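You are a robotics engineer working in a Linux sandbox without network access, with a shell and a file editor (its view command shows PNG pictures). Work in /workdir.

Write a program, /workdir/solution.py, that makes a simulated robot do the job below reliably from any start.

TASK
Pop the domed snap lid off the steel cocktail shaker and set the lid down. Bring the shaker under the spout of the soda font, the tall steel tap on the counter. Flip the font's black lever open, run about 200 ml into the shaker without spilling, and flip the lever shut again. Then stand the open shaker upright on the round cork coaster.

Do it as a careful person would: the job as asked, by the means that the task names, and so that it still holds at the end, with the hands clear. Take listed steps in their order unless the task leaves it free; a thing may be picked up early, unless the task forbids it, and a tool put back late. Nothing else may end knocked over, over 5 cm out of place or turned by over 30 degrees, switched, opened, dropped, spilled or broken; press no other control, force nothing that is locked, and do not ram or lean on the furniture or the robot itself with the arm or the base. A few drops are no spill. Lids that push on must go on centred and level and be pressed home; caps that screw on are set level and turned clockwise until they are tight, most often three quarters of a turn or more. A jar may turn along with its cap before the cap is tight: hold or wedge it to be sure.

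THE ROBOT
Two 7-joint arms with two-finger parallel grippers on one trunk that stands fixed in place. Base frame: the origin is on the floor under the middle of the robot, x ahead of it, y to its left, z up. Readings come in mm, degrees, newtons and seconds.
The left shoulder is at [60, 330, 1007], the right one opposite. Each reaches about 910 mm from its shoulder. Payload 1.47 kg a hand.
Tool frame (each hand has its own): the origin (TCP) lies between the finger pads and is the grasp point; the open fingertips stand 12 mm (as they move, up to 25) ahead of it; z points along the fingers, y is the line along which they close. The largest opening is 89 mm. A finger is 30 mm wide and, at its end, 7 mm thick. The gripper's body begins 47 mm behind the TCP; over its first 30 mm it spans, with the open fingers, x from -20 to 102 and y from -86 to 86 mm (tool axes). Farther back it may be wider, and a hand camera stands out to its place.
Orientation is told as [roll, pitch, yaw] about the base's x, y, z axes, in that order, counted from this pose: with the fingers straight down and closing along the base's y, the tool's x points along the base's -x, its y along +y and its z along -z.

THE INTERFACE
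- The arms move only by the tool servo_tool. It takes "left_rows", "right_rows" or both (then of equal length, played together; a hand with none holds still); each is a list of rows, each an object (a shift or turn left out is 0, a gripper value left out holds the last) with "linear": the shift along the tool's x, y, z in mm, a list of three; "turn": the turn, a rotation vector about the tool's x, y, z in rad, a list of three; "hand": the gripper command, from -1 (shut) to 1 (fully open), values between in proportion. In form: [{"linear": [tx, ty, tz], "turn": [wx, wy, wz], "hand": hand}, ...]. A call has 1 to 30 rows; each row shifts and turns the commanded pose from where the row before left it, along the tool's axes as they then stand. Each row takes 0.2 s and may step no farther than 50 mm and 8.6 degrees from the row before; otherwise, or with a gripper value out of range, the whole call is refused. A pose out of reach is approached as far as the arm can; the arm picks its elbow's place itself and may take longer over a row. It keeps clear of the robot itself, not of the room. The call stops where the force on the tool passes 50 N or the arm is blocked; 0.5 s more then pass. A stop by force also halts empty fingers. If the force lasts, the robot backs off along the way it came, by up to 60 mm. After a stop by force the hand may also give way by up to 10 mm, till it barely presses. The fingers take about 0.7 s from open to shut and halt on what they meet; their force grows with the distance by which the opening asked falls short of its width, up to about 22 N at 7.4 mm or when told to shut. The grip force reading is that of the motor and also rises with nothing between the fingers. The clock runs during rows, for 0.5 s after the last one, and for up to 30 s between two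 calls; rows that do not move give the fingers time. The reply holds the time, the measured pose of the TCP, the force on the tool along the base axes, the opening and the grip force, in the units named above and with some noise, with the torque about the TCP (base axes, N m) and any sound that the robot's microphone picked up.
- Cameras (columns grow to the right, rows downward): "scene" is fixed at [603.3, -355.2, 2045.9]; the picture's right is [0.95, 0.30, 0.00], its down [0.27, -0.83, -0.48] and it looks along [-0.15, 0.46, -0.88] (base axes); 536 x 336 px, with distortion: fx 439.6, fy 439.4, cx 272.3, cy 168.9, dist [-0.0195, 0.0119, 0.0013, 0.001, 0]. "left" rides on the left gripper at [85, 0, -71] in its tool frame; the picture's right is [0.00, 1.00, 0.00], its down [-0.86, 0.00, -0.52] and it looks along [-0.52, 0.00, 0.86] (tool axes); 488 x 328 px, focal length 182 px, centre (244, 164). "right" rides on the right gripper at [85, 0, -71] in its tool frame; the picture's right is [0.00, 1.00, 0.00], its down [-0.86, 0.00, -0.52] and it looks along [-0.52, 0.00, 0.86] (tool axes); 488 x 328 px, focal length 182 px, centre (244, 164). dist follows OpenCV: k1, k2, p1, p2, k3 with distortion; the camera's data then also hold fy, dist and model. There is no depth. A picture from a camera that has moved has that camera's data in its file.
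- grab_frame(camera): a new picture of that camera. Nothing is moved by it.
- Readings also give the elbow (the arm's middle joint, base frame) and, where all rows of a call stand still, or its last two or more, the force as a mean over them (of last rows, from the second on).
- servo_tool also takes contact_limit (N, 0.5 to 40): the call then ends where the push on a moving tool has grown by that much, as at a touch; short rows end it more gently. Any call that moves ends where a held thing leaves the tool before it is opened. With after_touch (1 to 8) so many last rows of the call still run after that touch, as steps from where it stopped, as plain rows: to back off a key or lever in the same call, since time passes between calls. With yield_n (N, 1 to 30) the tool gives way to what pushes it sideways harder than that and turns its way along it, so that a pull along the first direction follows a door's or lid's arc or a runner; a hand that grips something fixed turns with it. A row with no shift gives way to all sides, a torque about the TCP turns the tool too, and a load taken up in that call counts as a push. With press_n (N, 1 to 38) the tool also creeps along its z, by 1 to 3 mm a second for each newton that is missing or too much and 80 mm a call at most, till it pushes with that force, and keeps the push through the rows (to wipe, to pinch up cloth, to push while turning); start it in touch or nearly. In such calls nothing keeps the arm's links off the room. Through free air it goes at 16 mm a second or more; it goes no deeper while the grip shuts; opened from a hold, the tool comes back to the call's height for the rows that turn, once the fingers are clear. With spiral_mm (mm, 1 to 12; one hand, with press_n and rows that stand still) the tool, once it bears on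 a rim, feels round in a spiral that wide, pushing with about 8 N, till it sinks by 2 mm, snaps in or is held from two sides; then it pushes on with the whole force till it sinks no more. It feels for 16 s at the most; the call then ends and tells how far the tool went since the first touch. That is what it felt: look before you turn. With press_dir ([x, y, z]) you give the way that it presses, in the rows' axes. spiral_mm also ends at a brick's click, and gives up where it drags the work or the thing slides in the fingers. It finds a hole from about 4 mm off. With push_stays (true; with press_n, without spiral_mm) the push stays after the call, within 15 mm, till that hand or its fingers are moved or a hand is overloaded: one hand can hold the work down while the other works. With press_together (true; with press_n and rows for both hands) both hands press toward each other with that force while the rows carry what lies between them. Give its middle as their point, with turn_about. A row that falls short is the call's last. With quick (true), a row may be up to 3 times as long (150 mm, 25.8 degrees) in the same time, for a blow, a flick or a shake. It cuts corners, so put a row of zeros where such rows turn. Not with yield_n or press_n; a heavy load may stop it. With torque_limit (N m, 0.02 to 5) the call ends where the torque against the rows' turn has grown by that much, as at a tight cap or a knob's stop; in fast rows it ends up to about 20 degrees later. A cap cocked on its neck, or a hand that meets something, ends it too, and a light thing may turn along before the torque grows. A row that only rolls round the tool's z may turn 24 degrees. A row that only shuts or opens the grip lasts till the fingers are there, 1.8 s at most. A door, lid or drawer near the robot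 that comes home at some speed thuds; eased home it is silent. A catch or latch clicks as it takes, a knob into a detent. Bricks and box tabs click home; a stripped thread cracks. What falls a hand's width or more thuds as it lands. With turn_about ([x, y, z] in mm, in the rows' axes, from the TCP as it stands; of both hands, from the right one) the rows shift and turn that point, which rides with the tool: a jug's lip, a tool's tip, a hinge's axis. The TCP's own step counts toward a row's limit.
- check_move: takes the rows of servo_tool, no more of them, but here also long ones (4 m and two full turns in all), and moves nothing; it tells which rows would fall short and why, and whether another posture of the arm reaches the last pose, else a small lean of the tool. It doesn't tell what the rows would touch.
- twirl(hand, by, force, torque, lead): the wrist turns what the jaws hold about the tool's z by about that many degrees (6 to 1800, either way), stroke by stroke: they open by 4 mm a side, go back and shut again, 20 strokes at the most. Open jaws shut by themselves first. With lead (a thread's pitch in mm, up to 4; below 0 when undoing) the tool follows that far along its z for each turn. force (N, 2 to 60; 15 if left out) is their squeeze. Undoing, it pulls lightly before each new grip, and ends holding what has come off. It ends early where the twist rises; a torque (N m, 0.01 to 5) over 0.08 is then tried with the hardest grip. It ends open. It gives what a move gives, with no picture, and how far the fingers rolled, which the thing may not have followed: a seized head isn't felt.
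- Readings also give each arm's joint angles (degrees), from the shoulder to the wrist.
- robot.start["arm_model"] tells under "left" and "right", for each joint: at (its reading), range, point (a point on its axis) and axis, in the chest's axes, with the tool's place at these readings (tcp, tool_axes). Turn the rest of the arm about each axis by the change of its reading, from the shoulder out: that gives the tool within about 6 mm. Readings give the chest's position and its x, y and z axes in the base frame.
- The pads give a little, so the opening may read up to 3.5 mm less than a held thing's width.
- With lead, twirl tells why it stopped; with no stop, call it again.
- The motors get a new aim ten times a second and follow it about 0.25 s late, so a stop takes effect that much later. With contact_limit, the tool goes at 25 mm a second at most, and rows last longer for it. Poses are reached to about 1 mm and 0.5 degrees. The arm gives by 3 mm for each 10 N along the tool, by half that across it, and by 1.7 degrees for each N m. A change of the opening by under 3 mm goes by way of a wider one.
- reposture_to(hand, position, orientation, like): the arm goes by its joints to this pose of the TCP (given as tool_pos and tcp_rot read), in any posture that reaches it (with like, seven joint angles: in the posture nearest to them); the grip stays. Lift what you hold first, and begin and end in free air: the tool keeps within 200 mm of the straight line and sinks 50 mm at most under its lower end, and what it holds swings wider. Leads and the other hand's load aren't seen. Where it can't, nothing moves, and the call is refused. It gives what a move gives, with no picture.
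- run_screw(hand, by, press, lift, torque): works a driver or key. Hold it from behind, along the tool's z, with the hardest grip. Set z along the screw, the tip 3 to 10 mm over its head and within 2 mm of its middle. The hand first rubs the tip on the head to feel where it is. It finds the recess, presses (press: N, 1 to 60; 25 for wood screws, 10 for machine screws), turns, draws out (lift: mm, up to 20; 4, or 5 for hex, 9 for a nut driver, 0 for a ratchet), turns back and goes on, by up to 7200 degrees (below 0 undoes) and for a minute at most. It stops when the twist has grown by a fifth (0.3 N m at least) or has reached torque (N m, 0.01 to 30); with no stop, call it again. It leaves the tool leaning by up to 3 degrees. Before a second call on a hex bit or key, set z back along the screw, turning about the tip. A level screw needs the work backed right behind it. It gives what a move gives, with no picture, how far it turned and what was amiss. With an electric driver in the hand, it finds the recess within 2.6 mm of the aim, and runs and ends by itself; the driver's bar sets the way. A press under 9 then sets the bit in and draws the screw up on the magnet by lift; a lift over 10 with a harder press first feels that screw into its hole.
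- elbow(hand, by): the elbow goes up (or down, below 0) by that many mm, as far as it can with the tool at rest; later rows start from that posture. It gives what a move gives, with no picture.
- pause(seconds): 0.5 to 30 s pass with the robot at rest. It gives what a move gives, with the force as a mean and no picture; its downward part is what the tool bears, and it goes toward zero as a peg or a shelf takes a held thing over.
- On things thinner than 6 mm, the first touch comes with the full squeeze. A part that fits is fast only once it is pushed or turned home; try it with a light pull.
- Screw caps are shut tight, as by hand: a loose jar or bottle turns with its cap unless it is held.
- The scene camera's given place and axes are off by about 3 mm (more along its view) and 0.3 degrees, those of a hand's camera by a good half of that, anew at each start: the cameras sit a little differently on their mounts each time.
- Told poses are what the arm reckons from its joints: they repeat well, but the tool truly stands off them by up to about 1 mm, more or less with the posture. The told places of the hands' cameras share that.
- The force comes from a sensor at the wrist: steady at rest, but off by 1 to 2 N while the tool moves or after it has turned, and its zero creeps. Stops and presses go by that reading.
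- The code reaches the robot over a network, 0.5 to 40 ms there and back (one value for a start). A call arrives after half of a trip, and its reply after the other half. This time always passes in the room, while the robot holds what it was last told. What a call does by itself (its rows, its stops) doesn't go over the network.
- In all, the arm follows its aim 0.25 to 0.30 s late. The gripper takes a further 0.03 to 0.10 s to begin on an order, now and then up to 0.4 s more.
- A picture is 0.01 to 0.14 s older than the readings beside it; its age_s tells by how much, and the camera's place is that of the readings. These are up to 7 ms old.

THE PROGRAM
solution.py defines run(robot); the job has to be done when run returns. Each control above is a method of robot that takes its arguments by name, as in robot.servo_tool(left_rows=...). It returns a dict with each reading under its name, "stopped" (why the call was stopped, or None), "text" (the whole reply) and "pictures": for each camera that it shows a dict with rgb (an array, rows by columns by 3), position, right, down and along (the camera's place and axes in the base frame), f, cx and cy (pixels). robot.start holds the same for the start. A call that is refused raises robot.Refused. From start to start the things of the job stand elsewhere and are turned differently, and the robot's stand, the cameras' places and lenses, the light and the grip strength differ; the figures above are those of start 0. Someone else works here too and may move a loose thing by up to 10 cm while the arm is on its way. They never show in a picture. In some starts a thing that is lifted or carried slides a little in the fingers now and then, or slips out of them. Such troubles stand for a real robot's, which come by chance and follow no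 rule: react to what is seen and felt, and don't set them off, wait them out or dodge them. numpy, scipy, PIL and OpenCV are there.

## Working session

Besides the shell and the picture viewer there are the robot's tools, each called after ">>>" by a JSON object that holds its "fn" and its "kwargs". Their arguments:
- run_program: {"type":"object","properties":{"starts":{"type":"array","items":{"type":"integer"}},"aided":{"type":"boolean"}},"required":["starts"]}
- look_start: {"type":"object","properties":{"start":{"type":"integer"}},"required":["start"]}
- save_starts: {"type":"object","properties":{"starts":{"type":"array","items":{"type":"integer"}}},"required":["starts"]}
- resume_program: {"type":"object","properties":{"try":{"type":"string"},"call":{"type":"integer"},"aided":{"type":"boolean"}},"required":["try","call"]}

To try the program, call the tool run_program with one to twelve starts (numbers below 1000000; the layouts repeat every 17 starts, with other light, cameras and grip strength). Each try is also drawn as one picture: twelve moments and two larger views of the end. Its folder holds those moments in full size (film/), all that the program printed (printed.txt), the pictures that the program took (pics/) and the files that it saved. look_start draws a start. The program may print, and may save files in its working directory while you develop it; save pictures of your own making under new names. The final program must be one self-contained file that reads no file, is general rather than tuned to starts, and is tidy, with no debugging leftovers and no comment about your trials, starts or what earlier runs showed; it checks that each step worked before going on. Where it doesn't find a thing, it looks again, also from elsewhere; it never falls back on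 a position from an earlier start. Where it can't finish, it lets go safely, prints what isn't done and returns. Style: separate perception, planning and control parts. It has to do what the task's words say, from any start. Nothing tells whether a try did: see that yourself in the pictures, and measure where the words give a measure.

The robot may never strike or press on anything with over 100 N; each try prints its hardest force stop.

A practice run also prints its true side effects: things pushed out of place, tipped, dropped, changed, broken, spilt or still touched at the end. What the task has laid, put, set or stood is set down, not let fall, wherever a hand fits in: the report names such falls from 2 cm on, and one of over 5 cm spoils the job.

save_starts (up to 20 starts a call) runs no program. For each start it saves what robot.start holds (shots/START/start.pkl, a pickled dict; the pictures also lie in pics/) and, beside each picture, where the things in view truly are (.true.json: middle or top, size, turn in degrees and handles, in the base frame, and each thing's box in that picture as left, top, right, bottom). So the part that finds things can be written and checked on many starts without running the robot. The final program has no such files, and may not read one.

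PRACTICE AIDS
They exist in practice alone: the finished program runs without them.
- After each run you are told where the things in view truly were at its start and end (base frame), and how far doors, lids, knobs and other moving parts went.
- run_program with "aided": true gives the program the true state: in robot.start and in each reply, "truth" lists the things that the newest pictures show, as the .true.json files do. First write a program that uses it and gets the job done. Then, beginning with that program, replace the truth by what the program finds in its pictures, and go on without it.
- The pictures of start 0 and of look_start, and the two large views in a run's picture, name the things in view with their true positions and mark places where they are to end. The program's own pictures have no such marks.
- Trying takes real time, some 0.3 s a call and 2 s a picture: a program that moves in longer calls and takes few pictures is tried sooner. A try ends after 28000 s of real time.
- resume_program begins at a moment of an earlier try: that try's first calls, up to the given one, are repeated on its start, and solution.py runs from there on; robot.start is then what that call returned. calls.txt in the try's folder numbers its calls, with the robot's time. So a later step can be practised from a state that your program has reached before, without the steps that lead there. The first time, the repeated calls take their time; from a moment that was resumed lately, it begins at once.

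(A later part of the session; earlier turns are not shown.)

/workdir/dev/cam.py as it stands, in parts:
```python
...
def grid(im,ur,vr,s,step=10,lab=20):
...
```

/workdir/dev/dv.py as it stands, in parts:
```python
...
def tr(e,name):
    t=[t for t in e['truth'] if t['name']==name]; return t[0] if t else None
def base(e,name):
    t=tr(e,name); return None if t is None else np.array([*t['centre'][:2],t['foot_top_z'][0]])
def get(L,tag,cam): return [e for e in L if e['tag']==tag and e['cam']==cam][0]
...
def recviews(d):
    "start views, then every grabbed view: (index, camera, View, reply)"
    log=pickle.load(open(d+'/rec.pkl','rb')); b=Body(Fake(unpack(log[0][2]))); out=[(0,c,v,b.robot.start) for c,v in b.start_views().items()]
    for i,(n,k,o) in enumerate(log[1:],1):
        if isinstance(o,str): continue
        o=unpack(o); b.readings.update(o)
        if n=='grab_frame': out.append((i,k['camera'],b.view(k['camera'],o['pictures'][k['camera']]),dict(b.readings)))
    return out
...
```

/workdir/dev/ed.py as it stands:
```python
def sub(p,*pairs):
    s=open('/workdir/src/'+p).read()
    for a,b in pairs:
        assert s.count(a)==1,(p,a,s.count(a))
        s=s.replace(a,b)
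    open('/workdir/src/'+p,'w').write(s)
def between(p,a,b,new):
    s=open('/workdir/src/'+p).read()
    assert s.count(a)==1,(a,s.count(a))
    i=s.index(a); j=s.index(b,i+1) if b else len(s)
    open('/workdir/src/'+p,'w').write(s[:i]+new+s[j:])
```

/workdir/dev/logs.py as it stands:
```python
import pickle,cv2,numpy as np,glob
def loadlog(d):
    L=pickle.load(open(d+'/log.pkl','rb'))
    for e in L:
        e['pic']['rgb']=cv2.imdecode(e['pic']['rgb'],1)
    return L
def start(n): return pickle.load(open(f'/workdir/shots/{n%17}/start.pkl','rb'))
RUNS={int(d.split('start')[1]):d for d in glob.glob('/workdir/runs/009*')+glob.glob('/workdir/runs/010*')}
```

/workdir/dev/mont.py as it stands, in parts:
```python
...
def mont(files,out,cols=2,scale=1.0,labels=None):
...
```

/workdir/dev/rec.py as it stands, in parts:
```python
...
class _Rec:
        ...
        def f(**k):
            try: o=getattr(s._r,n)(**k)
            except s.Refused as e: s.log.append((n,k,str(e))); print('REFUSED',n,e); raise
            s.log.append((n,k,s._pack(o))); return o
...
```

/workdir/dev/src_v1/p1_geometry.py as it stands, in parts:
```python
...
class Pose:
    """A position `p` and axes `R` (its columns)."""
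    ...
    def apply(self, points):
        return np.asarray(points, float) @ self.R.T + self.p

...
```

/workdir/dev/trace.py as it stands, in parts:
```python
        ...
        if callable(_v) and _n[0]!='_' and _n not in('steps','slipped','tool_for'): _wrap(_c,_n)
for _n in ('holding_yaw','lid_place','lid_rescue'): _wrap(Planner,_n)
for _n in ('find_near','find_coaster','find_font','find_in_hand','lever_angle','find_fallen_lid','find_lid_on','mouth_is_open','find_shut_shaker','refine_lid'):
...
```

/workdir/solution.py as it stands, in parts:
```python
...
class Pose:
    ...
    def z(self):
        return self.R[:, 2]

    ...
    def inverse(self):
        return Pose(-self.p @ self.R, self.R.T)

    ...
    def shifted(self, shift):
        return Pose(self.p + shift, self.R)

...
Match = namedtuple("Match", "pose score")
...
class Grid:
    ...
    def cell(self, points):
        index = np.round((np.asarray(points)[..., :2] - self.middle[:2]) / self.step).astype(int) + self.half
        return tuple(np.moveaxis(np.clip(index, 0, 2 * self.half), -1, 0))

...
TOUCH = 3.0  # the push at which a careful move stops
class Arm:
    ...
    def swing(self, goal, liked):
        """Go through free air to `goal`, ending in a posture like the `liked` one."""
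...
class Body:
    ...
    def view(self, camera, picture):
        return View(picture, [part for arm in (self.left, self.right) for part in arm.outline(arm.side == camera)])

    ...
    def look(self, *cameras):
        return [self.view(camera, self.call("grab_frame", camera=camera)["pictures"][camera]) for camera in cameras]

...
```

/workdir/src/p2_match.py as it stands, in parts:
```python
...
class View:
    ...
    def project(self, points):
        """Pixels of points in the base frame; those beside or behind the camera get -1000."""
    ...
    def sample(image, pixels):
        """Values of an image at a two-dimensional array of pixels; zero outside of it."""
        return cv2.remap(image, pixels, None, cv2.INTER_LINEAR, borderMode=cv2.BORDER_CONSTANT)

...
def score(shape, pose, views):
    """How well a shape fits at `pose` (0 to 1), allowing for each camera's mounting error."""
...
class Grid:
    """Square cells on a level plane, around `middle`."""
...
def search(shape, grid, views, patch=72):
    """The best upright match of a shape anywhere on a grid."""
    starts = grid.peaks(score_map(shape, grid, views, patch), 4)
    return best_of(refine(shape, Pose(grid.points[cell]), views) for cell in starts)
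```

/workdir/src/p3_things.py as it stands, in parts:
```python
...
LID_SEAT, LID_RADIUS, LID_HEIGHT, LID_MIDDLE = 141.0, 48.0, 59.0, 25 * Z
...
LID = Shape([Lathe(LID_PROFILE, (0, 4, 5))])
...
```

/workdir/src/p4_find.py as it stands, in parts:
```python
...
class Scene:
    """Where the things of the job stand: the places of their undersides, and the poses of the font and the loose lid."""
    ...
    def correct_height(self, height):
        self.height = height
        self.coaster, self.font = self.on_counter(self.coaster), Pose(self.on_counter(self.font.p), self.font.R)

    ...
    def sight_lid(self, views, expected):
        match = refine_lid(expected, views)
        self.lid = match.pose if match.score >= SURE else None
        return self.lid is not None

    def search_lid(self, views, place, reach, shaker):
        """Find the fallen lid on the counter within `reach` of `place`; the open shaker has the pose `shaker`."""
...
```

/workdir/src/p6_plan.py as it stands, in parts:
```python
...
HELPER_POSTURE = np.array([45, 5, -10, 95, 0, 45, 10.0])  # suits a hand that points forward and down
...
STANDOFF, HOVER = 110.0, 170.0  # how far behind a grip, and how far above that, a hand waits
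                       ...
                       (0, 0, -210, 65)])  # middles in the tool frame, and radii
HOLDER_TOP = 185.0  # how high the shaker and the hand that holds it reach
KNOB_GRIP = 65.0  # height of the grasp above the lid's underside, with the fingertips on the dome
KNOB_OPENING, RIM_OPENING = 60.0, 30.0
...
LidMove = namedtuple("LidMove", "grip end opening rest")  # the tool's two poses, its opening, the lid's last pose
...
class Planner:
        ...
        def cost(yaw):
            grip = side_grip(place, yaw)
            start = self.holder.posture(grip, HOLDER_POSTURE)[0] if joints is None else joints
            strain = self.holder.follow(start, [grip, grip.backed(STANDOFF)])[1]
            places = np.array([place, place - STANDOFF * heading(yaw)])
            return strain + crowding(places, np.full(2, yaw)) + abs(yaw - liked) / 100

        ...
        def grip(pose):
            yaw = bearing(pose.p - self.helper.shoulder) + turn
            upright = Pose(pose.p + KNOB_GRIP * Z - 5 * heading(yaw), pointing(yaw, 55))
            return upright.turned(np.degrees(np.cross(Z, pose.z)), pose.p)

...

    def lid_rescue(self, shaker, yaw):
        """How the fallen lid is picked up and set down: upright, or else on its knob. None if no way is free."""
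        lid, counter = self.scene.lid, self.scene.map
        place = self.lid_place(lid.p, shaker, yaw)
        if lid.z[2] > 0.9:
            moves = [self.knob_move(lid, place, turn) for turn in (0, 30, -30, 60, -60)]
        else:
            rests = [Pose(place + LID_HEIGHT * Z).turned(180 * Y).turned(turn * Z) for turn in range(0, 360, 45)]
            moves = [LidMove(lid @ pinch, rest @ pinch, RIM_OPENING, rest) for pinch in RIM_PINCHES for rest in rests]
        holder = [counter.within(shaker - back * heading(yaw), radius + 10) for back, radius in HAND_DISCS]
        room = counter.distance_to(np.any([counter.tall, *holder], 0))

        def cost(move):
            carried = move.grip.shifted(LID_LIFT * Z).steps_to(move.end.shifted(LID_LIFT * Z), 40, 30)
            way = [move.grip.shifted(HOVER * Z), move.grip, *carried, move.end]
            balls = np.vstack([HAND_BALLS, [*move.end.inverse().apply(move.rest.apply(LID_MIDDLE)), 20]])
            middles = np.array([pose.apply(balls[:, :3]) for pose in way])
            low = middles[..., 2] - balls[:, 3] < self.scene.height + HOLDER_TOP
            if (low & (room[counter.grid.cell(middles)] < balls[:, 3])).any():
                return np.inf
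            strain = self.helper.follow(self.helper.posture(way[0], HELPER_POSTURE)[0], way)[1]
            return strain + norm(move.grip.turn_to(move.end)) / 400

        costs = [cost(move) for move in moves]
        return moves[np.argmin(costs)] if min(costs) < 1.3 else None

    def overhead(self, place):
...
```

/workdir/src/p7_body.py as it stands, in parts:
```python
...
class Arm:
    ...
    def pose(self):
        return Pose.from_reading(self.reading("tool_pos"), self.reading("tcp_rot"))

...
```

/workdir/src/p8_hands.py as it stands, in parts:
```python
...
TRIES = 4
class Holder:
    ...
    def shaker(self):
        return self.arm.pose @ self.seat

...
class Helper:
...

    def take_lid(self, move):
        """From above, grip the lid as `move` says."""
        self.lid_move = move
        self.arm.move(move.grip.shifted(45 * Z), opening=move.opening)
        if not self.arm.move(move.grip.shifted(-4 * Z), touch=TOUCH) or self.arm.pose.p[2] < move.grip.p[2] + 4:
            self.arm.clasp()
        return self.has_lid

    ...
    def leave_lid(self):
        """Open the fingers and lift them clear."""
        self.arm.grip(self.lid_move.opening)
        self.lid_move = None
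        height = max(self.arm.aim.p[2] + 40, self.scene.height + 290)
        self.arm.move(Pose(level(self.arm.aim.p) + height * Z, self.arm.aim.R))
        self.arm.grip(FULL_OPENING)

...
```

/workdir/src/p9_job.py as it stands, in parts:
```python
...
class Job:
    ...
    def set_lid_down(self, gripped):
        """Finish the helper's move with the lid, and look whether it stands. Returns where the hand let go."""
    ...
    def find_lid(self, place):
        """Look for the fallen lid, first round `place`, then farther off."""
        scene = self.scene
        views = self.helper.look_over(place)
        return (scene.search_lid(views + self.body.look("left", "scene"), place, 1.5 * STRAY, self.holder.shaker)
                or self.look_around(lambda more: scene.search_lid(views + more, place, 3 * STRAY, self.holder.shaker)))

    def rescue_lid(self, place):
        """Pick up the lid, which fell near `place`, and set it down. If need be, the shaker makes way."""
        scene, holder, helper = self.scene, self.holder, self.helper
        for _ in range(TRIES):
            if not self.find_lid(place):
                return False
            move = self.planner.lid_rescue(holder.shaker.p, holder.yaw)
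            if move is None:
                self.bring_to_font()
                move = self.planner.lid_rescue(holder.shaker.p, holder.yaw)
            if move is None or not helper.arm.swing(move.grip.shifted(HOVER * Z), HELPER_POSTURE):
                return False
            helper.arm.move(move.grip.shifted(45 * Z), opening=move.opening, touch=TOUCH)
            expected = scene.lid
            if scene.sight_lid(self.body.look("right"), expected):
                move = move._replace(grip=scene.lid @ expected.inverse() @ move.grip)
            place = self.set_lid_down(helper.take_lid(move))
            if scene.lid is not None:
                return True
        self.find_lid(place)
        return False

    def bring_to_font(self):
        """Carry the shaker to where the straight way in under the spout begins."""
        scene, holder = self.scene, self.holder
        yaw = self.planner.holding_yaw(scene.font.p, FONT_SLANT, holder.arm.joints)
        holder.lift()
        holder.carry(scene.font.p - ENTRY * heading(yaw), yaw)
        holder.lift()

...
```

View /workdir/view/m.png

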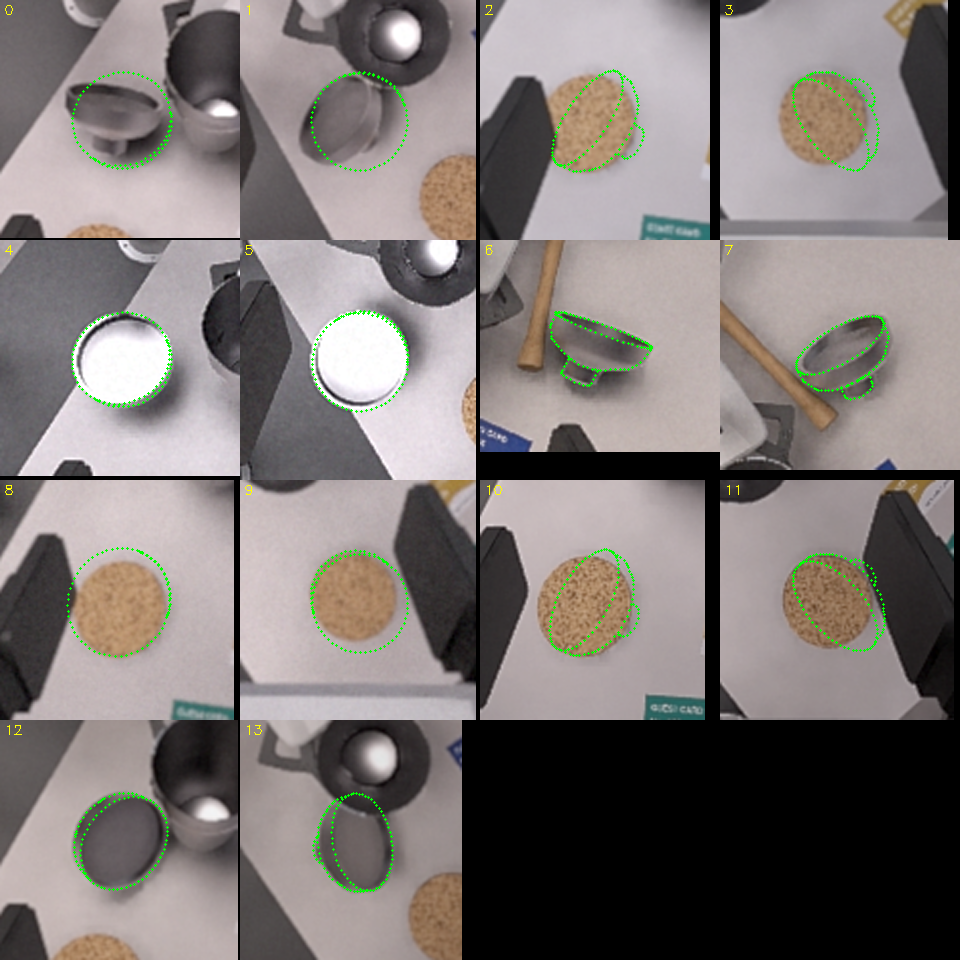

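```bash
cd /workdir; tail -22 src/p4_find.py; grep -n "def find_fallen_lid" -A14 src/p4_find.py; cat > dev/w19.py <<'EOF'
exec(open('/workdir/dev/dv.py').read())
import re,time
np.set_printoptions(suppress=True,precision=2,linewidth=200); ims=[]
for d in sys.argv[1:]:
    R=recviews(d); T=open(d+'/trace.txt').read()
    m=re.search(r'find_lid\((\[.*?\])\).*#(\d+)-',T)
    if not m: continue
    place=np.array(eval(m.group(1))); k=int(m.group(2))
    V=[r[2] for r in R if r[0]<=7]; sc=Scene(V,V[-3:]); sc.correct_height(900.5)
    rs=[r for r in R if r[0]>k][:4]; V=[r[2] for r in rs]
    s=[base(r[3],'cocktail shaker') for r in rs]; s=[x for x in s if x is not None][0]
    got=[]; f=refine_lid
    def refine_lid(*a,f=f): got.append(f(*a)); return got[-1]
    sc.search_lid(V,place,210,Pose(s)); refine_lid=f
    print(d)
    for m in sorted(got,key=lambda m:-m.score)[:5]:
        print('  ',m.pose.apply(28*Z),m.pose.z,round(m.score,2),[round(score(LID,m.pose,[v]),2) for v in V],[np.median(v.sample(v.tint,v.project(Grid(m.pose.apply(LID_MIDDLE),16,4).points)),(0,1)) for v in V[:2]])
EOF
python3 dev/w19.py runs/022_start{0,5,14,9,2}
```

```text
    def sight_font(self, views):
        match = refine(FONT, self.font, views, (X, Y), (0.4 * Z,), steps=(2, 1, 0.5))
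        if match.score >= SURE:
            self.font = match.pose
        return match.score >= SURE

    def sight_lid(self, views, expected):
        match = refine_lid(expected, views)
        self.lid = match.pose if match.score >= SURE else None
        return self.lid is not None

    def search_lid(self, views, place, reach, shaker):
        """Find the fallen lid on the counter within `reach` of `place`; the open shaker has the pose `shaker`."""
        counter, grid = self.map, Grid(self.on_counter(place), reach, 5)
        taken = ~counter.top | (counter.distance_to(counter.tall) < 30) | counter.within(shaker.p, TIN_RADIUS + 20)
        match = find_fallen_lid([view.behind([shaker_hull(shaker)]) for view in views], grid,
                                ~taken[counter.grid.cell(grid.points)])
        self.lid = match.pose if match.score >= SURE_OF_LID else None
        return self.lid is not None


79:def find_fallen_lid(views, grid, vacant):
80-    """The lid on the `vacant` cells of a grid, however it has come to rest: upright, on its knob or on its side."""
81-    vacant = vacant & (cork_discs(grid, views) < SURE)
82-    found = []
83-    for tilt, yaw in [(0, 0), (180, 180), *itertools.product([LID_LYING], range(0, 360, 30))]:
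84-        rest = Pose(0 * Z).turned(tilt * Y).turned(yaw * Z)
85-        lowest = min(height * rest.z[2] - radius * norm(level(rest.z)) for height, radius in LID_PROFILE)
86-        rest = rest.shifted(-level(rest.apply(LID_MIDDLE)) - lowest * Z)
87-        shape = Shape([Lathe(LID_PROFILE, LID.parts[0].creases, rest)])
88-        for cell in grid.peaks(vacant * score_map(shape, grid, views, patch=50), 2):
89-            found.append(refine_lid(rest.shifted(grid.points[cell]), views))
90-    return best_of(found)
91-
92-
93-def find_font(views, grid):
runs/022_start0
   [283.4 113.4 931.5] [-0.  0. -1.] 0.43 [0.45, 0.36, 0.24, 0.47] [array([ 0.03, -0.01, -0.78], dtype=float32), array([ 0.02, -0.01, -0.72], dtype=float32)]
   [279.41 127.95 933.22] [-0.28  0.77 -0.57] 0.36 [0.4, 0.27, 0.04, 0.38] [array([ 0.02, -0.02, -0.93], dtype=float32), array([ 0.02, -0.01, -0.73], dtype=float32)]
   [275.5  127.11 933.22] [-0.18  0.8  -0.57] 0.34 [0.39, 0.27, 0.04, 0.4] [array([ 0.03, -0.02, -0.94], dtype=float32), array([ 0.02, -0.01, -0.74], dtype=float32)]
   [270.23 100.33 933.22] [-0.29 -0.76 -0.57] 0.34 [0.35, 0.35, 0.33, 0.22] [array([ 0.03, -0.01, -0.81], dtype=float32), array([ 0.03, -0.01, -0.78], dtype=float32)]
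   [283.05  97.05 933.22] [ 0.02 -0.82 -0.57] 0.34 [0.39, 0.33, 0.23, 0.24] [array([ 0.04, -0.01, -0.87], dtype=float32), array([ 0.03, -0.01, -0.75], dtype=float32)]
runs/022_start5
   [ 334.3 -112.1  931.5] [-0.  0. -1.] 0.38 [0.37, 0.39, 0.02, 0.0] [array([ 0.22,  0.35, -0.3 ], dtype=float32), array([ 0.23,  0.34, -0.5 ], dtype=float32)]
   [ 346.94 -128.96  933.22] [ 0.58 -0.58 -0.57] 0.26 [0.25, 0.28, 0.08, 0.0] [array([ 0.22,  0.36, -0.29], dtype=float32), array([ 0.23,  0.35, -0.52], dtype=float32)]
   [ 323.14 -114.7   933.22] [-0.82  0.   -0.57] 0.26 [0.34, 0.18, 0.08, 0.0] [array([ 0.22,  0.36, -0.29], dtype=float32), array([ 0.23,  0.34, -0.49], dtype=float32)]
   [ 354.02 -126.3   933.22] [ 0.65 -0.5  -0.57] 0.25 [0.28, 0.23, 0.09, 0.0] [array([ 0.22,  0.36, -0.3 ], dtype=float32), array([ 0.24,  0.35, -0.53], dtype=float32)]
   [ 356.98 -112.    933.22] [ 0.81  0.1  -0.57] 0.23 [0.25, 0.21, 0.09, 0.0] [array([ 0.22,  0.35, -0.32], dtype=float32), array([ 0.24,  0.35, -0.54], dtype=float32)]
runs/022_start14
   [237.1  65.1 931.5] [-0.  0. -1.] 0.59 [0.58, 0.61, 0.46, 0.62] [array([-0.05,  0.04,  0.27], dtype=float32), array([-0.05,  0.04,  0.19], dtype=float32)]
   [220.84  75.29 933.22] [-0.66  0.49 -0.57] 0.35 [0.57, 0.35, 0.01, 0.34] [array([-0.05,  0.04,  0.27], dtype=float32), array([-0.05,  0.04,  0.19], dtype=float32)]
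   [221.97  68.25 933.22] [-0.81  0.09 -0.57] 0.32 [0.49, 0.36, 0.05, 0.22] [array([-0.05,  0.04,  0.27], dtype=float32), array([-0.05,  0.04,  0.19], dtype=float32)]
   [227.14  82.56 933.22] [-0.39  0.72 -0.57] 0.3 [0.4, 0.27, 0.07, 0.36] [array([-0.05,  0.04,  0.27], dtype=float32), array([-0.05,  0.04,  0.19], dtype=float32)]
   [224.06  62.75 933.22] [-0.8  -0.2  -0.57] 0.3 [0.36, 0.47, 0.02, 0.18] [array([-0.05,  0.04,  0.27], dtype=float32), array([-0.05,  0.04,  0.19], dtype=float32)]
runs/022_start9
   [284.36  11.84 933.22] [-0.79  0.21 -0.57] 0.6 [0.57, 0.54, 0.08, 0.0] [array([ 0.02, -0.05, -0.83], dtype=float32), array([ 0.03,  0.  , -0.69], dtype=float32)]
   [283.99  11.69 933.22] [-0.79  0.22 -0.57] 0.59 [0.56, 0.54, 0.1, 0.0] [array([ 0.02, -0.05, -0.83], dtype=float32), array([ 0.03,  0.  , -0.7 ], dtype=float32)]
   [285.26  -1.71 933.22] [-0.75 -0.33 -0.57] 0.46 [0.42, 0.46, 0.06, 0.0] [array([ 0.02, -0.04, -0.8 ], dtype=float32), array([ 0.03,  0.01, -0.66], dtype=float32)]
   [286.13  -3.79 933.22] [-0.71 -0.4  -0.57] 0.44 [0.41, 0.43, 0.07, 0.0] [array([ 0.02, -0.04, -0.8 ], dtype=float32), array([ 0.03,  0.01, -0.66], dtype=float32)]
   [305.6   6.8 931.5] [-0.  0. -1.] 0.44 [0.41, 0.33, 0.07, 0.0] [array([ 0.02, -0.05, -0.82], dtype=float32), array([ 0.03,  0.  , -0.66], dtype=float32)]
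runs/022_start2
   [542.13 135.77 933.22] [ 0.04 -0.82 -0.57] 0.44 [0.47, 0.48, 0.0, 0.38] [array([ 0.03, -0.01, -0.7 ], dtype=float32), array([ 0.02, -0.02, -0.58], dtype=float32)]
   [552.6  152.32 933.22] [ 0.5   0.65 -0.57] 0.29 [0.25, 0.34, 0.0, 0.29] [array([ 0.02, -0.02, -0.84], dtype=float32), array([ 0.02, -0.02, -0.54], dtype=float32)]
   [558.03 152.18 933.22] [ 0.67  0.47 -0.57] 0.28 [0.21, 0.29, 0.0, 0.33] [array([ 0.02, -0.03, -0.87], dtype=float32), array([ 0.02, -0.02, -0.54], dtype=float32)]
   [533.8 137.  931.5] [-0.  0. -1.] 0.27 [0.28, 0.29, 0.0, 0.25] [array([ 0.03, -0.01, -0.69], dtype=float32), array([ 0.02, -0.02, -0.63], dtype=float32)]
   [558.64 123.09 933.22] [ 0.31 -0.76 -0.57] 0.27 [0.19, 0.31, 0.0, 0.31] [array([ 0.02, -0.02, -0.83], dtype=float32), array([ 0.02, -0.02, -0.7 ], dtype=float32)]
```

```bash
cd /workdir; cat > /tmp/e.py <<'EOF'
exec(open('/workdir/dev/ed.py').read())
sub('p4_find.py',('''def find_fallen_lid(views, grid, vacant):''','''def looks_grey(place, views):
    """Whether the views show something without colour at `place`."""
    patches = [(view, view.project(Grid(place, 16, 4).points)) for view in views]
    tints = np.vstack([view.sample(view.tint, pixels)[view.sample(view.clear, pixels) > 0.5] for view, pixels in patches])
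    return len(tints) > 0 and np.abs(np.median(tints, 0)[:2]).max() < 0.12


def find_fallen_lid(views, grid, vacant):'''),
('''            found.append(refine_lid(rest.shifted(grid.points[cell]), views))
''','''            pose, fit = refine_lid(rest.shifted(grid.points[cell]), views)
            found.append(Match(pose, fit if looks_grey(pose.apply(LID_MIDDLE), views) else 0.0))
'''))
sub('p6_plan.py',('''    def lid_rescue(self, shaker, yaw):
        """How the fallen lid is picked up and set down: upright, or else on its knob. None if no way is free."""''',
'''    def lid_rescues(self, shaker, yaw):
        """The free ways to pick up the fallen lid and set it down, upright or else on its knob; the best first."""'''),
('''            moves = [LidMove(lid @ pinch, rest @ pinch, RIM_OPENING, rest) for pinch in RIM_PINCHES for rest in rests]
''','''            starts = [Pose(lid.p, rest.R) if lid.z[2] < -0.9 else lid for rest in rests]
            moves = [LidMove(start @ pinch, rest @ pinch, RIM_OPENING, rest)
                     for pinch in RIM_PINCHES for start, rest in zip(starts, rests)]
'''),
('''            if (low & (room[counter.grid.cell(middles)] < balls[:, 3])).any():
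                return np.inf
''','''            crowded = low & (room[counter.grid.cell(middles)] < balls[:, 3])
            if crowded.any() or (middles[..., 0] - balls[:, 3]).min() < TRUNK_FRONT:
                return np.inf
'''),
('''        costs = [cost(move) for move in moves]
        return moves[np.argmin(costs)] if min(costs) < 1.3 else None
''','''        costs = [cost(move) for move in moves]
        return [moves[i] for i in np.argsort(costs) if costs[i] < 1.3]
'''),
('''HOLDER_TOP = 185.0''','''TRUNK_FRONT = 80.0  # the helper's hand stays ahead of this x
HOLDER_TOP = 185.0'''))
between('p9_job.py','    def rescue_lid','    def bring_to_font','''    def rescue_lid(self, place):
        """Pick up the lid, which fell near `place`, and set it down. If need be, the shaker makes way."""
        scene, holder, helper = self.scene, self.holder, self.helper
        for _ in range(TRIES):
            if not self.find_lid(place):
                return False
            move = helper.hover_over_lid(self.planner.lid_rescues(holder.shaker.p, holder.yaw))
            if move is None:
                self.bring_to_font()
                move = helper.hover_over_lid(self.planner.lid_rescues(holder.shaker.p, holder.yaw))
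            if move is None:
                return False
            expected = scene.lid
            gripped = (scene.sight_lid(self.body.look("right"), expected)
                       and helper.take_lid(move._replace(grip=scene.lid @ expected.inverse() @ move.grip)))
            place = self.set_lid_down(gripped)
            if scene.lid is not None:
                return True
        self.find_lid(place)
        return False

''')
sub('p8_hands.py',('''    def take_lid(self, move):''','''    def hover_over_lid(self, moves):
        """Bring the open fingers close above the fallen lid. Returns the first of the `moves` that allows it."""
        for move in moves[:TRIES]:
            if self.arm.swing(move.grip.shifted(HOVER * Z), HELPER_POSTURE):
                self.lid_move = move
                if not self.arm.move(move.grip.shifted(45 * Z), opening=move.opening, touch=TOUCH):
                    return move
                self.leave_lid()
        return None

    def take_lid(self, move):'''))
EOF
python3 /tmp/e.py; sed -i "s/'lid_rescue')/'lid_rescues')/" dev/trace.py
python3 dev/w18.py runs/022_start{1,5,6,9} ; dev/mk.sh; (cat dev/drop.py; echo "NEAR=True; STEPS=3") >> solution.py
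```

```text
/022_start1 ([570.0, -196.0, 929.0], 0) [470.5   28.28 933.22] [ 0.1   0.81 -0.57] 0.22 [0.19, 0.24, 0.18, 0.21] 6.7
/022_start5 ([-4.0, -94.0, 771.0], 125) [470.3  -19.42 933.22] [ 0.1   0.81 -0.57] 0.21 [0.2, 0.22, 0.0, 0.22] 6.8
/022_start6 ([-12.0, -57.0, 771.0], 125) [422.91 186.   933.22] [-0.8  -0.19 -0.57] 0.24 [0.26, 0.25, 0.0, 0.17] 6.6
/022_start9 ([283.0, 11.0, 932.0], 125) [284.36  11.84 933.22] [-0.79  0.21 -0.57] 0.6 [0.57, 0.54, 0.08, 0.0] 6.7
1686 solution.py
```

>>> {"fn": "run_program", "kwargs": {"starts": [0,1,5,6,14,7,10,12], "aided": true}}

```text
start 0: the program ran to its end; ended at 127 s after 78 calls; force stops 0; side effects: shaker is still touched; picture: runs/023_start0/film.png
truly, at the start (base frame, mm): cocktail shaker middle [360.0, 170.0, 975.0], turned -90.0 degrees; coaster middle [330.0, -30.0, 903.0], turned -90.0 degrees; shaker lid middle [360.0, 170.0, 1069.0], turned -90.0 degrees; guest card middle [470.0, -100.0, 900.0], turned 17.0 degrees
truly, at the end (base frame, mm): cocktail shaker middle [359.0, 170.0, 975.0], turned -90.0 degrees; coaster middle [332.0, -34.0, 903.0], turned -87.0 degrees; shaker lid middle [265.0, 85.0, 929.0], turned 169.0 degrees; guest card middle [480.0, 100.0, 900.0], turned -1.0 degrees; muddler middle [485.0, 300.0, 914.0], turned -82.0 degrees; guest card middle [500.0, 0.0, 900.0], turned 8.0 degrees; guest card middle [470.0, -100.0, 900.0], turned 17.0 degrees; yellow-banded cup middle [490.0, 450.0, 941.0], turned -90.0 degrees; drip tray grate middle [710.0, -20.0, 911.0], turned -90.0 degrees; soda font drip tray middle [710.0, -20.0, 909.0], turned -90.0 degrees; green-banded cup middle [515.0, 570.0, 941.0], turned -90.0 degrees
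truly, parts that move: soda font lever turns from 0 (shut) to 40 (open) degrees: 0 at the start, 0 to 0 on the way, 0 at the end; syrup pump slides from 0 (shut) to 20 (open) mm: -0 at the start, -0 to -0 on the way, -0 at the end
The filled shaker stands on the coaster.

start 1: the program ran to its end; ended at 95 s after 61 calls; force stops 0; side effects: shaker is still touched; picture: runs/023_start1/film.png
truly, at the start (base frame, mm): cocktail shaker middle [360.0, 120.0, 975.0], turned -90.0 degrees; coaster middle [330.0, -80.0, 903.0], turned -90.0 degrees; shaker lid middle [360.0, 120.0, 1069.0], turned -90.0 degrees; yellow-banded cup middle [490.0, 400.0, 941.0], turned -90.0 degrees; muddler middle [485.0, 250.0, 914.0], turned -82.0 degrees; green-banded cup middle [515.0, 520.0, 941.0], turned -90.0 degrees; guest card middle [470.0, -150.0, 900.0], turned 17.0 degrees; lid middle [840.0, 330.0, 1118.0], turned -98.0 degrees; blue-banded cup middle [630.0, 580.0, 941.0], turned -90.0 degrees; syrup pump middle [811.0, 150.0, 1115.0], slid to -0.0 (shut 0.0, open 20.0); guest card middle [480.0, 50.0, 900.0], turned -1.0 degrees; lid middle [840.0, 460.0, 1129.0], turned -85.0 degrees; red-banded cup middle [500.0, 650.0, 941.0], turned -90.0 degrees
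truly, at the end (base frame, mm): cocktail shaker middle [359.0, 119.0, 975.0], turned -91.0 degrees; coaster middle [330.0, -80.0, 903.0], turned -90.0 degrees; guest card middle [485.0, 47.0, 900.0], turned 1.0 degrees; muddler middle [485.0, 250.0, 914.0], turned -82.0 degrees; guest card middle [500.0, -50.0, 900.0], turned 8.0 degrees; syrup pump middle [811.0, 150.0, 1115.0], slid to -0.0 (shut 0.0, open 20.0); shaker lid middle [608.0, 155.0, 929.0], turned 178.0 degrees; soda font lever middle [765.0, -70.0, 1246.0], turned to 0.0 degrees (shut 0.0, open 40.0); guest card middle [470.0, -150.0, 900.0], turned 17.0 degrees; yellow-banded cup middle [490.0, 400.0, 941.0], turned -90.0 degrees; lid middle [840.0, 330.0, 1118.0], turned -98.0 degrees; syrup pump bottle middle [830.0, 150.0, 991.0], turned -90.0 degrees; grenadine bottle middle [840.0, 330.0, 1011.0], turned -98.0 degrees; drip tray grate middle [710.0, -70.0, 911.0], turned -90.0 degrees; soda font drip tray middle [710.0, -70.0, 909.0], turned -90.0 degrees; lid middle [840.0, 460.0, 1129.0], turned -85.0 degrees
truly, parts that move: syrup pump slides from 0 (shut) to 20 (open) mm: -0 at the start, -0 to -0 on the way, -0 at the end; soda font lever turns from 0 (shut) to 40 (open) degrees: 0 at the start, 0 to 0 on the way, 0 at the end
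The filled shaker stands on the coaster.

start 5: the program ran to its end; ended at 128 s after 57 calls; force stops 0; side effects: shaker is still touched; shaker/cap is still touched; picture: runs/023_start5/film.png
truly, at the start (base frame, mm): cocktail shaker middle [360.0, 70.0, 975.0], turned -90.0 degrees; coaster middle [330.0, -130.0, 903.0], turned -90.0 degrees; yellow-banded cup middle [490.0, 350.0, 941.0], turned -90.0 degrees; shaker lid middle [360.0, 70.0, 1069.0], turned -90.0 degrees; green-banded cup middle [515.0, 470.0, 941.0], turned -90.0 degrees; muddler middle [485.0, 200.0, 914.0], turned -82.0 degrees; red-banded cup middle [500.0, 600.0, 941.0], turned -90.0 degrees; blue-banded cup middle [630.0, 530.0, 941.0], turned -90.0 degrees; lid middle [840.0, 280.0, 1118.0], turned -98.0 degrees; lid middle [840.0, 410.0, 1129.0], turned -85.0 degrees
truly, at the end (base frame, mm): cocktail shaker middle [359.0, 70.0, 975.0], turned -90.0 degrees; coaster middle [330.0, -130.0, 903.0], turned -90.0 degrees; guest card middle [480.0, 0.0, 900.0], turned -1.0 degrees; muddler middle [485.0, 200.0, 914.0], turned -82.0 degrees; guest card middle [500.0, -100.0, 900.0], turned 8.0 degrees; guest card middle [470.0, -200.0, 900.0], turned 17.0 degrees; yellow-banded cup middle [490.0, 350.0, 941.0], turned -90.0 degrees; drip tray grate middle [710.0, -120.0, 911.0], turned -90.0 degrees; soda font drip tray middle [710.0, -120.0, 909.0], turned -90.0 degrees; green-banded cup middle [515.0, 470.0, 941.0], turned -90.0 degrees
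truly, parts that move: soda font lever turns from 0 (shut) to 40 (open) degrees: 0 at the start, 0 to 0 on the way, 0 at the end; syrup pump slides from 0 (shut) to 20 (open) mm: -0 at the start, -0 to -0 on the way, -0 at the end
The filled shaker stands on the coaster.
Not done as asked: the lid fell and could not be set down properly.

start 6: the program ran to its end; ended at 78 s after 52 calls; force stops 0; side effects: shaker is still touched; picture: runs/023_start6/film.png
truly, at the start (base frame, mm): cocktail shaker middle [360.0, 20.0, 975.0], turned -90.0 degrees; coaster middle [330.0, -180.0, 903.0], turned -90.0 degrees; yellow-banded cup middle [490.0, 300.0, 941.0], turned -90.0 degrees; shaker lid middle [360.0, 20.0, 1069.0], turned -90.0 degrees; green-banded cup middle [515.0, 420.0, 941.0], turned -90.0 degrees; muddler middle [485.0, 150.0, 914.0], turned -82.0 degrees; red-banded cup middle [500.0, 550.0, 941.0], turned -90.0 degrees; blue-banded cup middle [630.0, 480.0, 941.0], turned -90.0 degrees
truly, at the end (base frame, mm): cocktail shaker middle [358.0, 19.0, 975.0], turned -91.0 degrees; coaster middle [330.0, -180.0, 903.0], turned -90.0 degrees; shaker lid middle [273.0, -66.0, 929.0], turned -85.0 degrees; guest card middle [480.0, -50.0, 900.0], turned -1.0 degrees; muddler middle [485.0, 150.0, 914.0], turned -82.0 degrees; guest card middle [500.0, -150.0, 900.0], turned 8.0 degrees; guest card middle [470.0, -250.0, 900.0], turned 17.0 degrees; yellow-banded cup middle [490.0, 300.0, 941.0], turned -90.0 degrees; drip tray grate middle [710.0, -170.0, 911.0], turned -90.0 degrees; soda font drip tray middle [710.0, -170.0, 909.0], turned -90.0 degrees
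truly, parts that move: soda font lever turns from 0 (shut) to 40 (open) degrees: 0 at the start, 0 to 0 on the way, 0 at the end; syrup pump slides from 0 (shut) to 20 (open) mm: -0 at the start, -0 to -0 on the way, -0 at the end
The filled shaker stands on the coaster.

start 14: the program ran to its end; ended at 78 s after 52 calls; force stops 0; side effects: shaker is still touched; picture: runs/023_start14/film.png
truly, at the start (base frame, mm): cocktail shaker middle [360.0, 120.0, 975.0], turned -90.0 degrees; coaster middle [330.0, -80.0, 903.0], turned -90.0 degrees; shaker lid middle [360.0, 120.0, 1069.0], turned -90.0 degrees; yellow-banded cup middle [490.0, 400.0, 941.0], turned -90.0 degrees; muddler middle [485.0, 250.0, 914.0], turned -82.0 degrees; green-banded cup middle [515.0, 520.0, 941.0], turned -90.0 degrees
truly, at the end (base frame, mm): cocktail shaker middle [359.0, 120.0, 975.0], turned -90.0 degrees; coaster middle [330.0, -80.0, 903.0], turned -90.0 degrees; shaker lid middle [272.0, 34.0, 929.0], turned -89.0 degrees; guest card middle [480.0, 50.0, 900.0], turned -1.0 degrees; muddler middle [485.0, 250.0, 914.0], turned -82.0 degrees; guest card middle [500.0, -50.0, 900.0], turned 8.0 degrees; guest card middle [470.0, -150.0, 900.0], turned 17.0 degrees; yellow-banded cup middle [490.0, 400.0, 941.0], turned -90.0 degrees; drip tray grate middle [710.0, -70.0, 911.0], turned -90.0 degrees; soda font drip tray middle [710.0, -70.0, 909.0], turned -90.0 degrees; green-banded cup middle [515.0, 520.0, 941.0], turned -90.0 degrees
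truly, parts that move: soda font lever turns from 0 (shut) to 40 (open) degrees: 0 at the start, 0 to 0 on the way, 0 at the end; syrup pump slides from 0 (shut) to 20 (open) mm: -0 at the start, -0 to -0 on the way, -0 at the end
The filled shaker stands on the coaster.

start 7: the program ran to its end; ended at 175 s after 85 calls; force stops 0; side effects: card was pushed out of place; shaker is still touched; shaker/cap is still touched; picture: runs/023_start7/film.png
truly, at the start (base frame, mm): cocktail shaker middle [360.0, 20.0, 975.0], turned -90.0 degrees; coaster middle [330.0, -180.0, 903.0], turned -90.0 degrees; yellow-banded cup middle [490.0, 300.0, 941.0], turned -90.0 degrees; shaker lid middle [360.0, 20.0, 1069.0], turned -90.0 degrees; green-banded cup middle [515.0, 420.0, 941.0], turned -90.0 degrees; muddler middle [485.0, 150.0, 914.0], turned -82.0 degrees; red-banded cup middle [500.0, 550.0, 941.0], turned -90.0 degrees; blue-banded cup middle [630.0, 480.0, 941.0], turned -90.0 degrees
truly, at the end (base frame, mm): cocktail shaker middle [650.0, -32.0, 1006.0], turned -67.0 degrees; coaster middle [330.0, -180.0, 903.0], turned -90.0 degrees; shaker lid middle [611.0, 22.0, 932.0], turned 32.0 degrees; guest card middle [623.0, 45.0, 900.0], turned 18.0 degrees; drip tray grate middle [710.0, -170.0, 911.0], turned -90.0 degrees; soda font drip tray middle [710.0, -170.0, 909.0], turned -90.0 degrees; syrup pump bottle middle [830.0, 50.0, 991.0], turned -90.0 degrees; guest card middle [476.0, -25.0, 900.0], turned 25.0 degrees; syrup pump middle [811.0, 50.0, 1115.0], slid to -0.0 (shut 0.0, open 20.0); muddler middle [485.0, 150.0, 914.0], turned -82.0 degrees; soda font lever middle [765.0, -170.0, 1246.0], turned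 to 0.0 degrees (shut 0.0, open 40.0); guest card middle [470.0, -250.0, 900.0], turned 17.0 degrees; grenadine bottle middle [840.0, 230.0, 1011.0], turned -98.0 degrees; yellow-banded cup middle [490.0, 300.0, 941.0], turned -90.0 degrees
truly, parts that move: soda font lever turns from 0 (shut) to 40 (open) degrees: 0 at the start, 0 to 0 on the way, 0 at the end; syrup pump slides from 0 (shut) to 20 (open) mm: -0 at the start, -0 to -0 on the way, -0 at the end
REFUSED reposture_to it found no way there; nothing moved
REFUSED reposture_to it found no way there; nothing moved
REFUSED reposture_to it found no way there; nothing moved
The filled shaker stands on the coaster.
Not done as asked: the lid fell and could not be set down properly.

start 10: the program ran to its end; ended at 165 s after 94 calls; force stops 0; side effects: shaker is still touched; picture: runs/023_start10/film.png
truly, at the start (base frame, mm): cocktail shaker middle [460.0, 120.0, 975.0], turned -90.0 degrees; coaster middle [430.0, -80.0, 903.0], turned -90.0 degrees; shaker lid middle [460.0, 120.0, 1069.0], turned -90.0 degrees; yellow-banded cup middle [590.0, 400.0, 941.0], turned -90.0 degrees; muddler middle [585.0, 250.0, 914.0], turned -82.0 degrees; guest card middle [570.0, -150.0, 900.0], turned 17.0 degrees
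truly, at the end (base frame, mm): cocktail shaker middle [458.0, 119.0, 975.0], turned -91.0 degrees; coaster middle [447.0, -98.0, 903.0], turned -79.0 degrees; shaker lid middle [360.0, 43.0, 929.0], turned -174.0 degrees; guest card middle [580.0, 50.0, 900.0], turned -1.0 degrees; muddler middle [585.0, 250.0, 914.0], turned -82.0 degrees; guest card middle [600.0, -50.0, 900.0], turned 8.0 degrees; guest card middle [570.0, -150.0, 900.0], turned 17.0 degrees; yellow-banded cup middle [590.0, 400.0, 941.0], turned -90.0 degrees; drip tray grate middle [810.0, -70.0, 911.0], turned -90.0 degrees; soda font drip tray middle [810.0, -70.0, 909.0], turned -90.0 degrees; green-banded cup middle [615.0, 520.0, 941.0], turned -90.0 degrees
truly, parts that move: soda font lever turns from 0 (shut) to 40 (open) degrees: 0 at the start, 0 to 0 on the way, 0 at the end; syrup pump slides from 0 (shut) to 20 (open) mm: -0 at the start, -0 to -0 on the way, -0 at the end
The filled shaker stands on the coaster.

start 12: the program ran to its end; ended at 126 s after 65 calls; force stops 0; side effects: shaker is still touched; picture: runs/023_start12/film.png
truly, at the start (base frame, mm): cocktail shaker middle [360.0, 70.0, 975.0], turned -90.0 degrees; coaster middle [330.0, -130.0, 903.0], turned -90.0 degrees; shaker lid middle [360.0, 70.0, 1069.0], turned -90.0 degrees; yellow-banded cup middle [490.0, 350.0, 941.0], turned -90.0 degrees; green-banded cup middle [515.0, 470.0, 941.0], turned -90.0 degrees; muddler middle [485.0, 200.0, 914.0], turned -82.0 degrees; guest card middle [470.0, -200.0, 900.0], turned 17.0 degrees; red-banded cup middle [500.0, 600.0, 941.0], turned -90.0 degrees; guest card middle [500.0, -100.0, 900.0], turned 8.0 degrees
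truly, at the end (base frame, mm): cocktail shaker middle [359.0, 70.0, 975.0], turned -89.0 degrees; coaster middle [329.0, -127.0, 903.0], turned -90.0 degrees; shaker lid middle [269.0, -17.0, 929.0], turned -58.0 degrees; guest card middle [480.0, 0.0, 900.0], turned -1.0 degrees; muddler middle [485.0, 200.0, 914.0], turned -82.0 degrees; guest card middle [500.0, -100.0, 900.0], turned 8.0 degrees; guest card middle [470.0, -200.0, 900.0], turned 17.0 degrees; yellow-banded cup middle [490.0, 350.0, 941.0], turned -90.0 degrees; drip tray grate middle [710.0, -120.0, 911.0], turned -90.0 degrees; soda font drip tray middle [710.0, -120.0, 909.0], turned -90.0 degrees; green-banded cup middle [515.0, 470.0, 941.0], turned -90.0 degrees
truly, parts that move: soda font lever turns from 0 (shut) to 40 (open) degrees: 0 at the start, 0 to 0 on the way, 0 at the end; syrup pump slides from 0 (shut) to 20 (open) mm: -0 at the start, -0 to -0 on the way, -0 at the end
The filled shaker stands on the coaster.
```

```bash
cd /workdir; for s in 5 7; do echo == $s; sed -n '/^  mouth_is_open/,$p' runs/023_start$s/trace.txt | grep -v '  go(\|look_from\|lid_place\|see_shaker\|find_in_hand\|look_over\|leave_lid\|inspect\|find_lid(' | sed 's/\.0\([],]\)/\1/g; s/\[View[View,]*\],*//' | cut -c1-190; done; cat > /tmp/t.py <<'EOF'
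exec(open('/workdir/dev/dv.py').read())
ims=[]
for s in (5,7):
    R=recviews(f'/workdir/runs/023_start{s}')
    for i,c,v,o in R:
        l=tr(o,'shaker lid')
        if i>33 and l: print(s,i,c,l['centre'],l.get('tilt'))
    rs=[r for r in R if r[0]>39][:4]; ims+=[(255*(r[2].rgb[:,:,::-1]/255)**.75).astype(np.uint8)[:328,:488] for r in rs if r[1]!='left']
mont(ims,'view/m.png',3,1)
EOF
python3 /tmp/t.py | awk 'NR%3==1' | head -20
```

```text
== 5
  mouth_is_open([360.7, 70.2, 900.8],) -> True  #38-38 t54 w77.5/88.7
  calibrate() -> None  #38-39 t54 w77.5/88.7
  rescue_lid([337.1, 61.5, 900.8]) -> False  #39-57 t128 w77.5/88.7
      find_fallen_lid(Grid,arr) -> M(P([462.6, 251.2, 949.6] z[-0.81, -0.09, -0.57]),0.34)  #45-45 t59 w77.5/88.7
      look_around(function) -> False  #45-57 t128 w77.5/88.7
        find_fallen_lid(Grid,arr) -> M(P([462.6, 250.8, 949.6] z[-0.82, -0.07, -0.57]),0.28)  #49-49 t70 w77.5/88.7
        find_fallen_lid(Grid,arr) -> M(P([462.1, 253.1, 949.6] z[-0.82, -0.07, -0.57]),0.32)  #53-53 t99 w77.5/88.7
        find_fallen_lid(Grid,arr) -> M(P([463.5, 250.1, 949.6] z[-0.81, -0.09, -0.57]),0.35)  #57-57 t128 w77.5/88.7
== 7
  mouth_is_open([359.9, 19.8, 901],) -> True  #38-38 t56 w76.9/88.8
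  calibrate() -> None  #38-39 t56 w76.9/88.8
  rescue_lid([352.6, -3.1, 901]) -> False  #39-85 t175 w76.9/88.8
      find_fallen_lid(Grid,arr) -> M(P([414.7, -37.2, 960] z[-0, 0, -1]),0.29)  #45-45 t62 w76.9/88.8
      look_around(function) -> True  #45-53 t102 w76.9/88.8
        find_fallen_lid(Grid,arr) -> M(P([269.1, 209.6, 949.8] z[0.76, -0.32, -0.57]),0.27)  #49-49 t72 w76.9/88.8
        find_fallen_lid(Grid,arr) -> M(P([386, 227.4, 949.8] z[0.36, 0.73, -0.57]),0.35)  #53-53 t102 w76.9/88.8
    lid_rescues([360.4, 19.7, 901.1],-90.8) -> []  #53-53 t102 w76.9/88.8
    hover_over_lid([]) -> None  #53-53 t102 w76.9/88.8
    bring_to_font() -> None  #53-79 t171 w76.9/88.8
      holding_yaw([707.5, -170, 901],20,[114.5, 34.3, -104.4, 155.2, 112.1, 108.8, -139.8]) -> -67.7  #53-53 t102 w76.9/88.8
      lift() -> None  #53-55 t131 w76.9/88.8
      carry([650.5, -31.2, 901],-67.7) -> None  #55-77 t170 w76.9/88.8
      lift() -> None  #77-79 t171 w76.9/88.8
    lid_rescues([650.8, -30.2, 931.9],-67.7) -> [[P([339.2, 237.7, 969.2] z[0.15, 0.31, -0.94]),P([345.6, 198.7, 980.7] z[0.41, -0.41, -0.82]),30,P([385, 225, 960] z[-0, 0, -1])],[P([339.2, 
    hover_over_lid([[P([339.2, 237.7, 969.2] z[0.15, 0.31, -0.94]),P([345.6, 198.7, 980.7] z[0.41, -0.41, -0.82]),30,P([385, 225, 960] z[-0, 0, -1])],[P([339.2, 237.7, 969.2] z[0.15, 0.31, -
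      STOP right out of reach at P([375.7, 63.6, 1256.1] z[0.41, 0.37, -0.83]) F[0.2, -0.2, 0.1] #81
      STOP right out of reach at P([375.6, 63.2, 1256.3] z[0.41, 0.37, -0.83]) F[0.3, -0.3, 0.1] #83
      STOP right out of reach at P([375.6, 63.2, 1256.4] z[0.41, 0.37, -0.83]) F[0.4, -0.3, 0.2] #85
7 36 right [419.0, -44.0, 931.0] 125
7 41 right [419.0, -44.0, 931.0] 125
7 45 scene [419.0, -44.0, 931.0] 125
7 49 scene [419.0, -44.0, 931.0] 125
7 53 scene [419.0, -44.0, 931.0] 125
```

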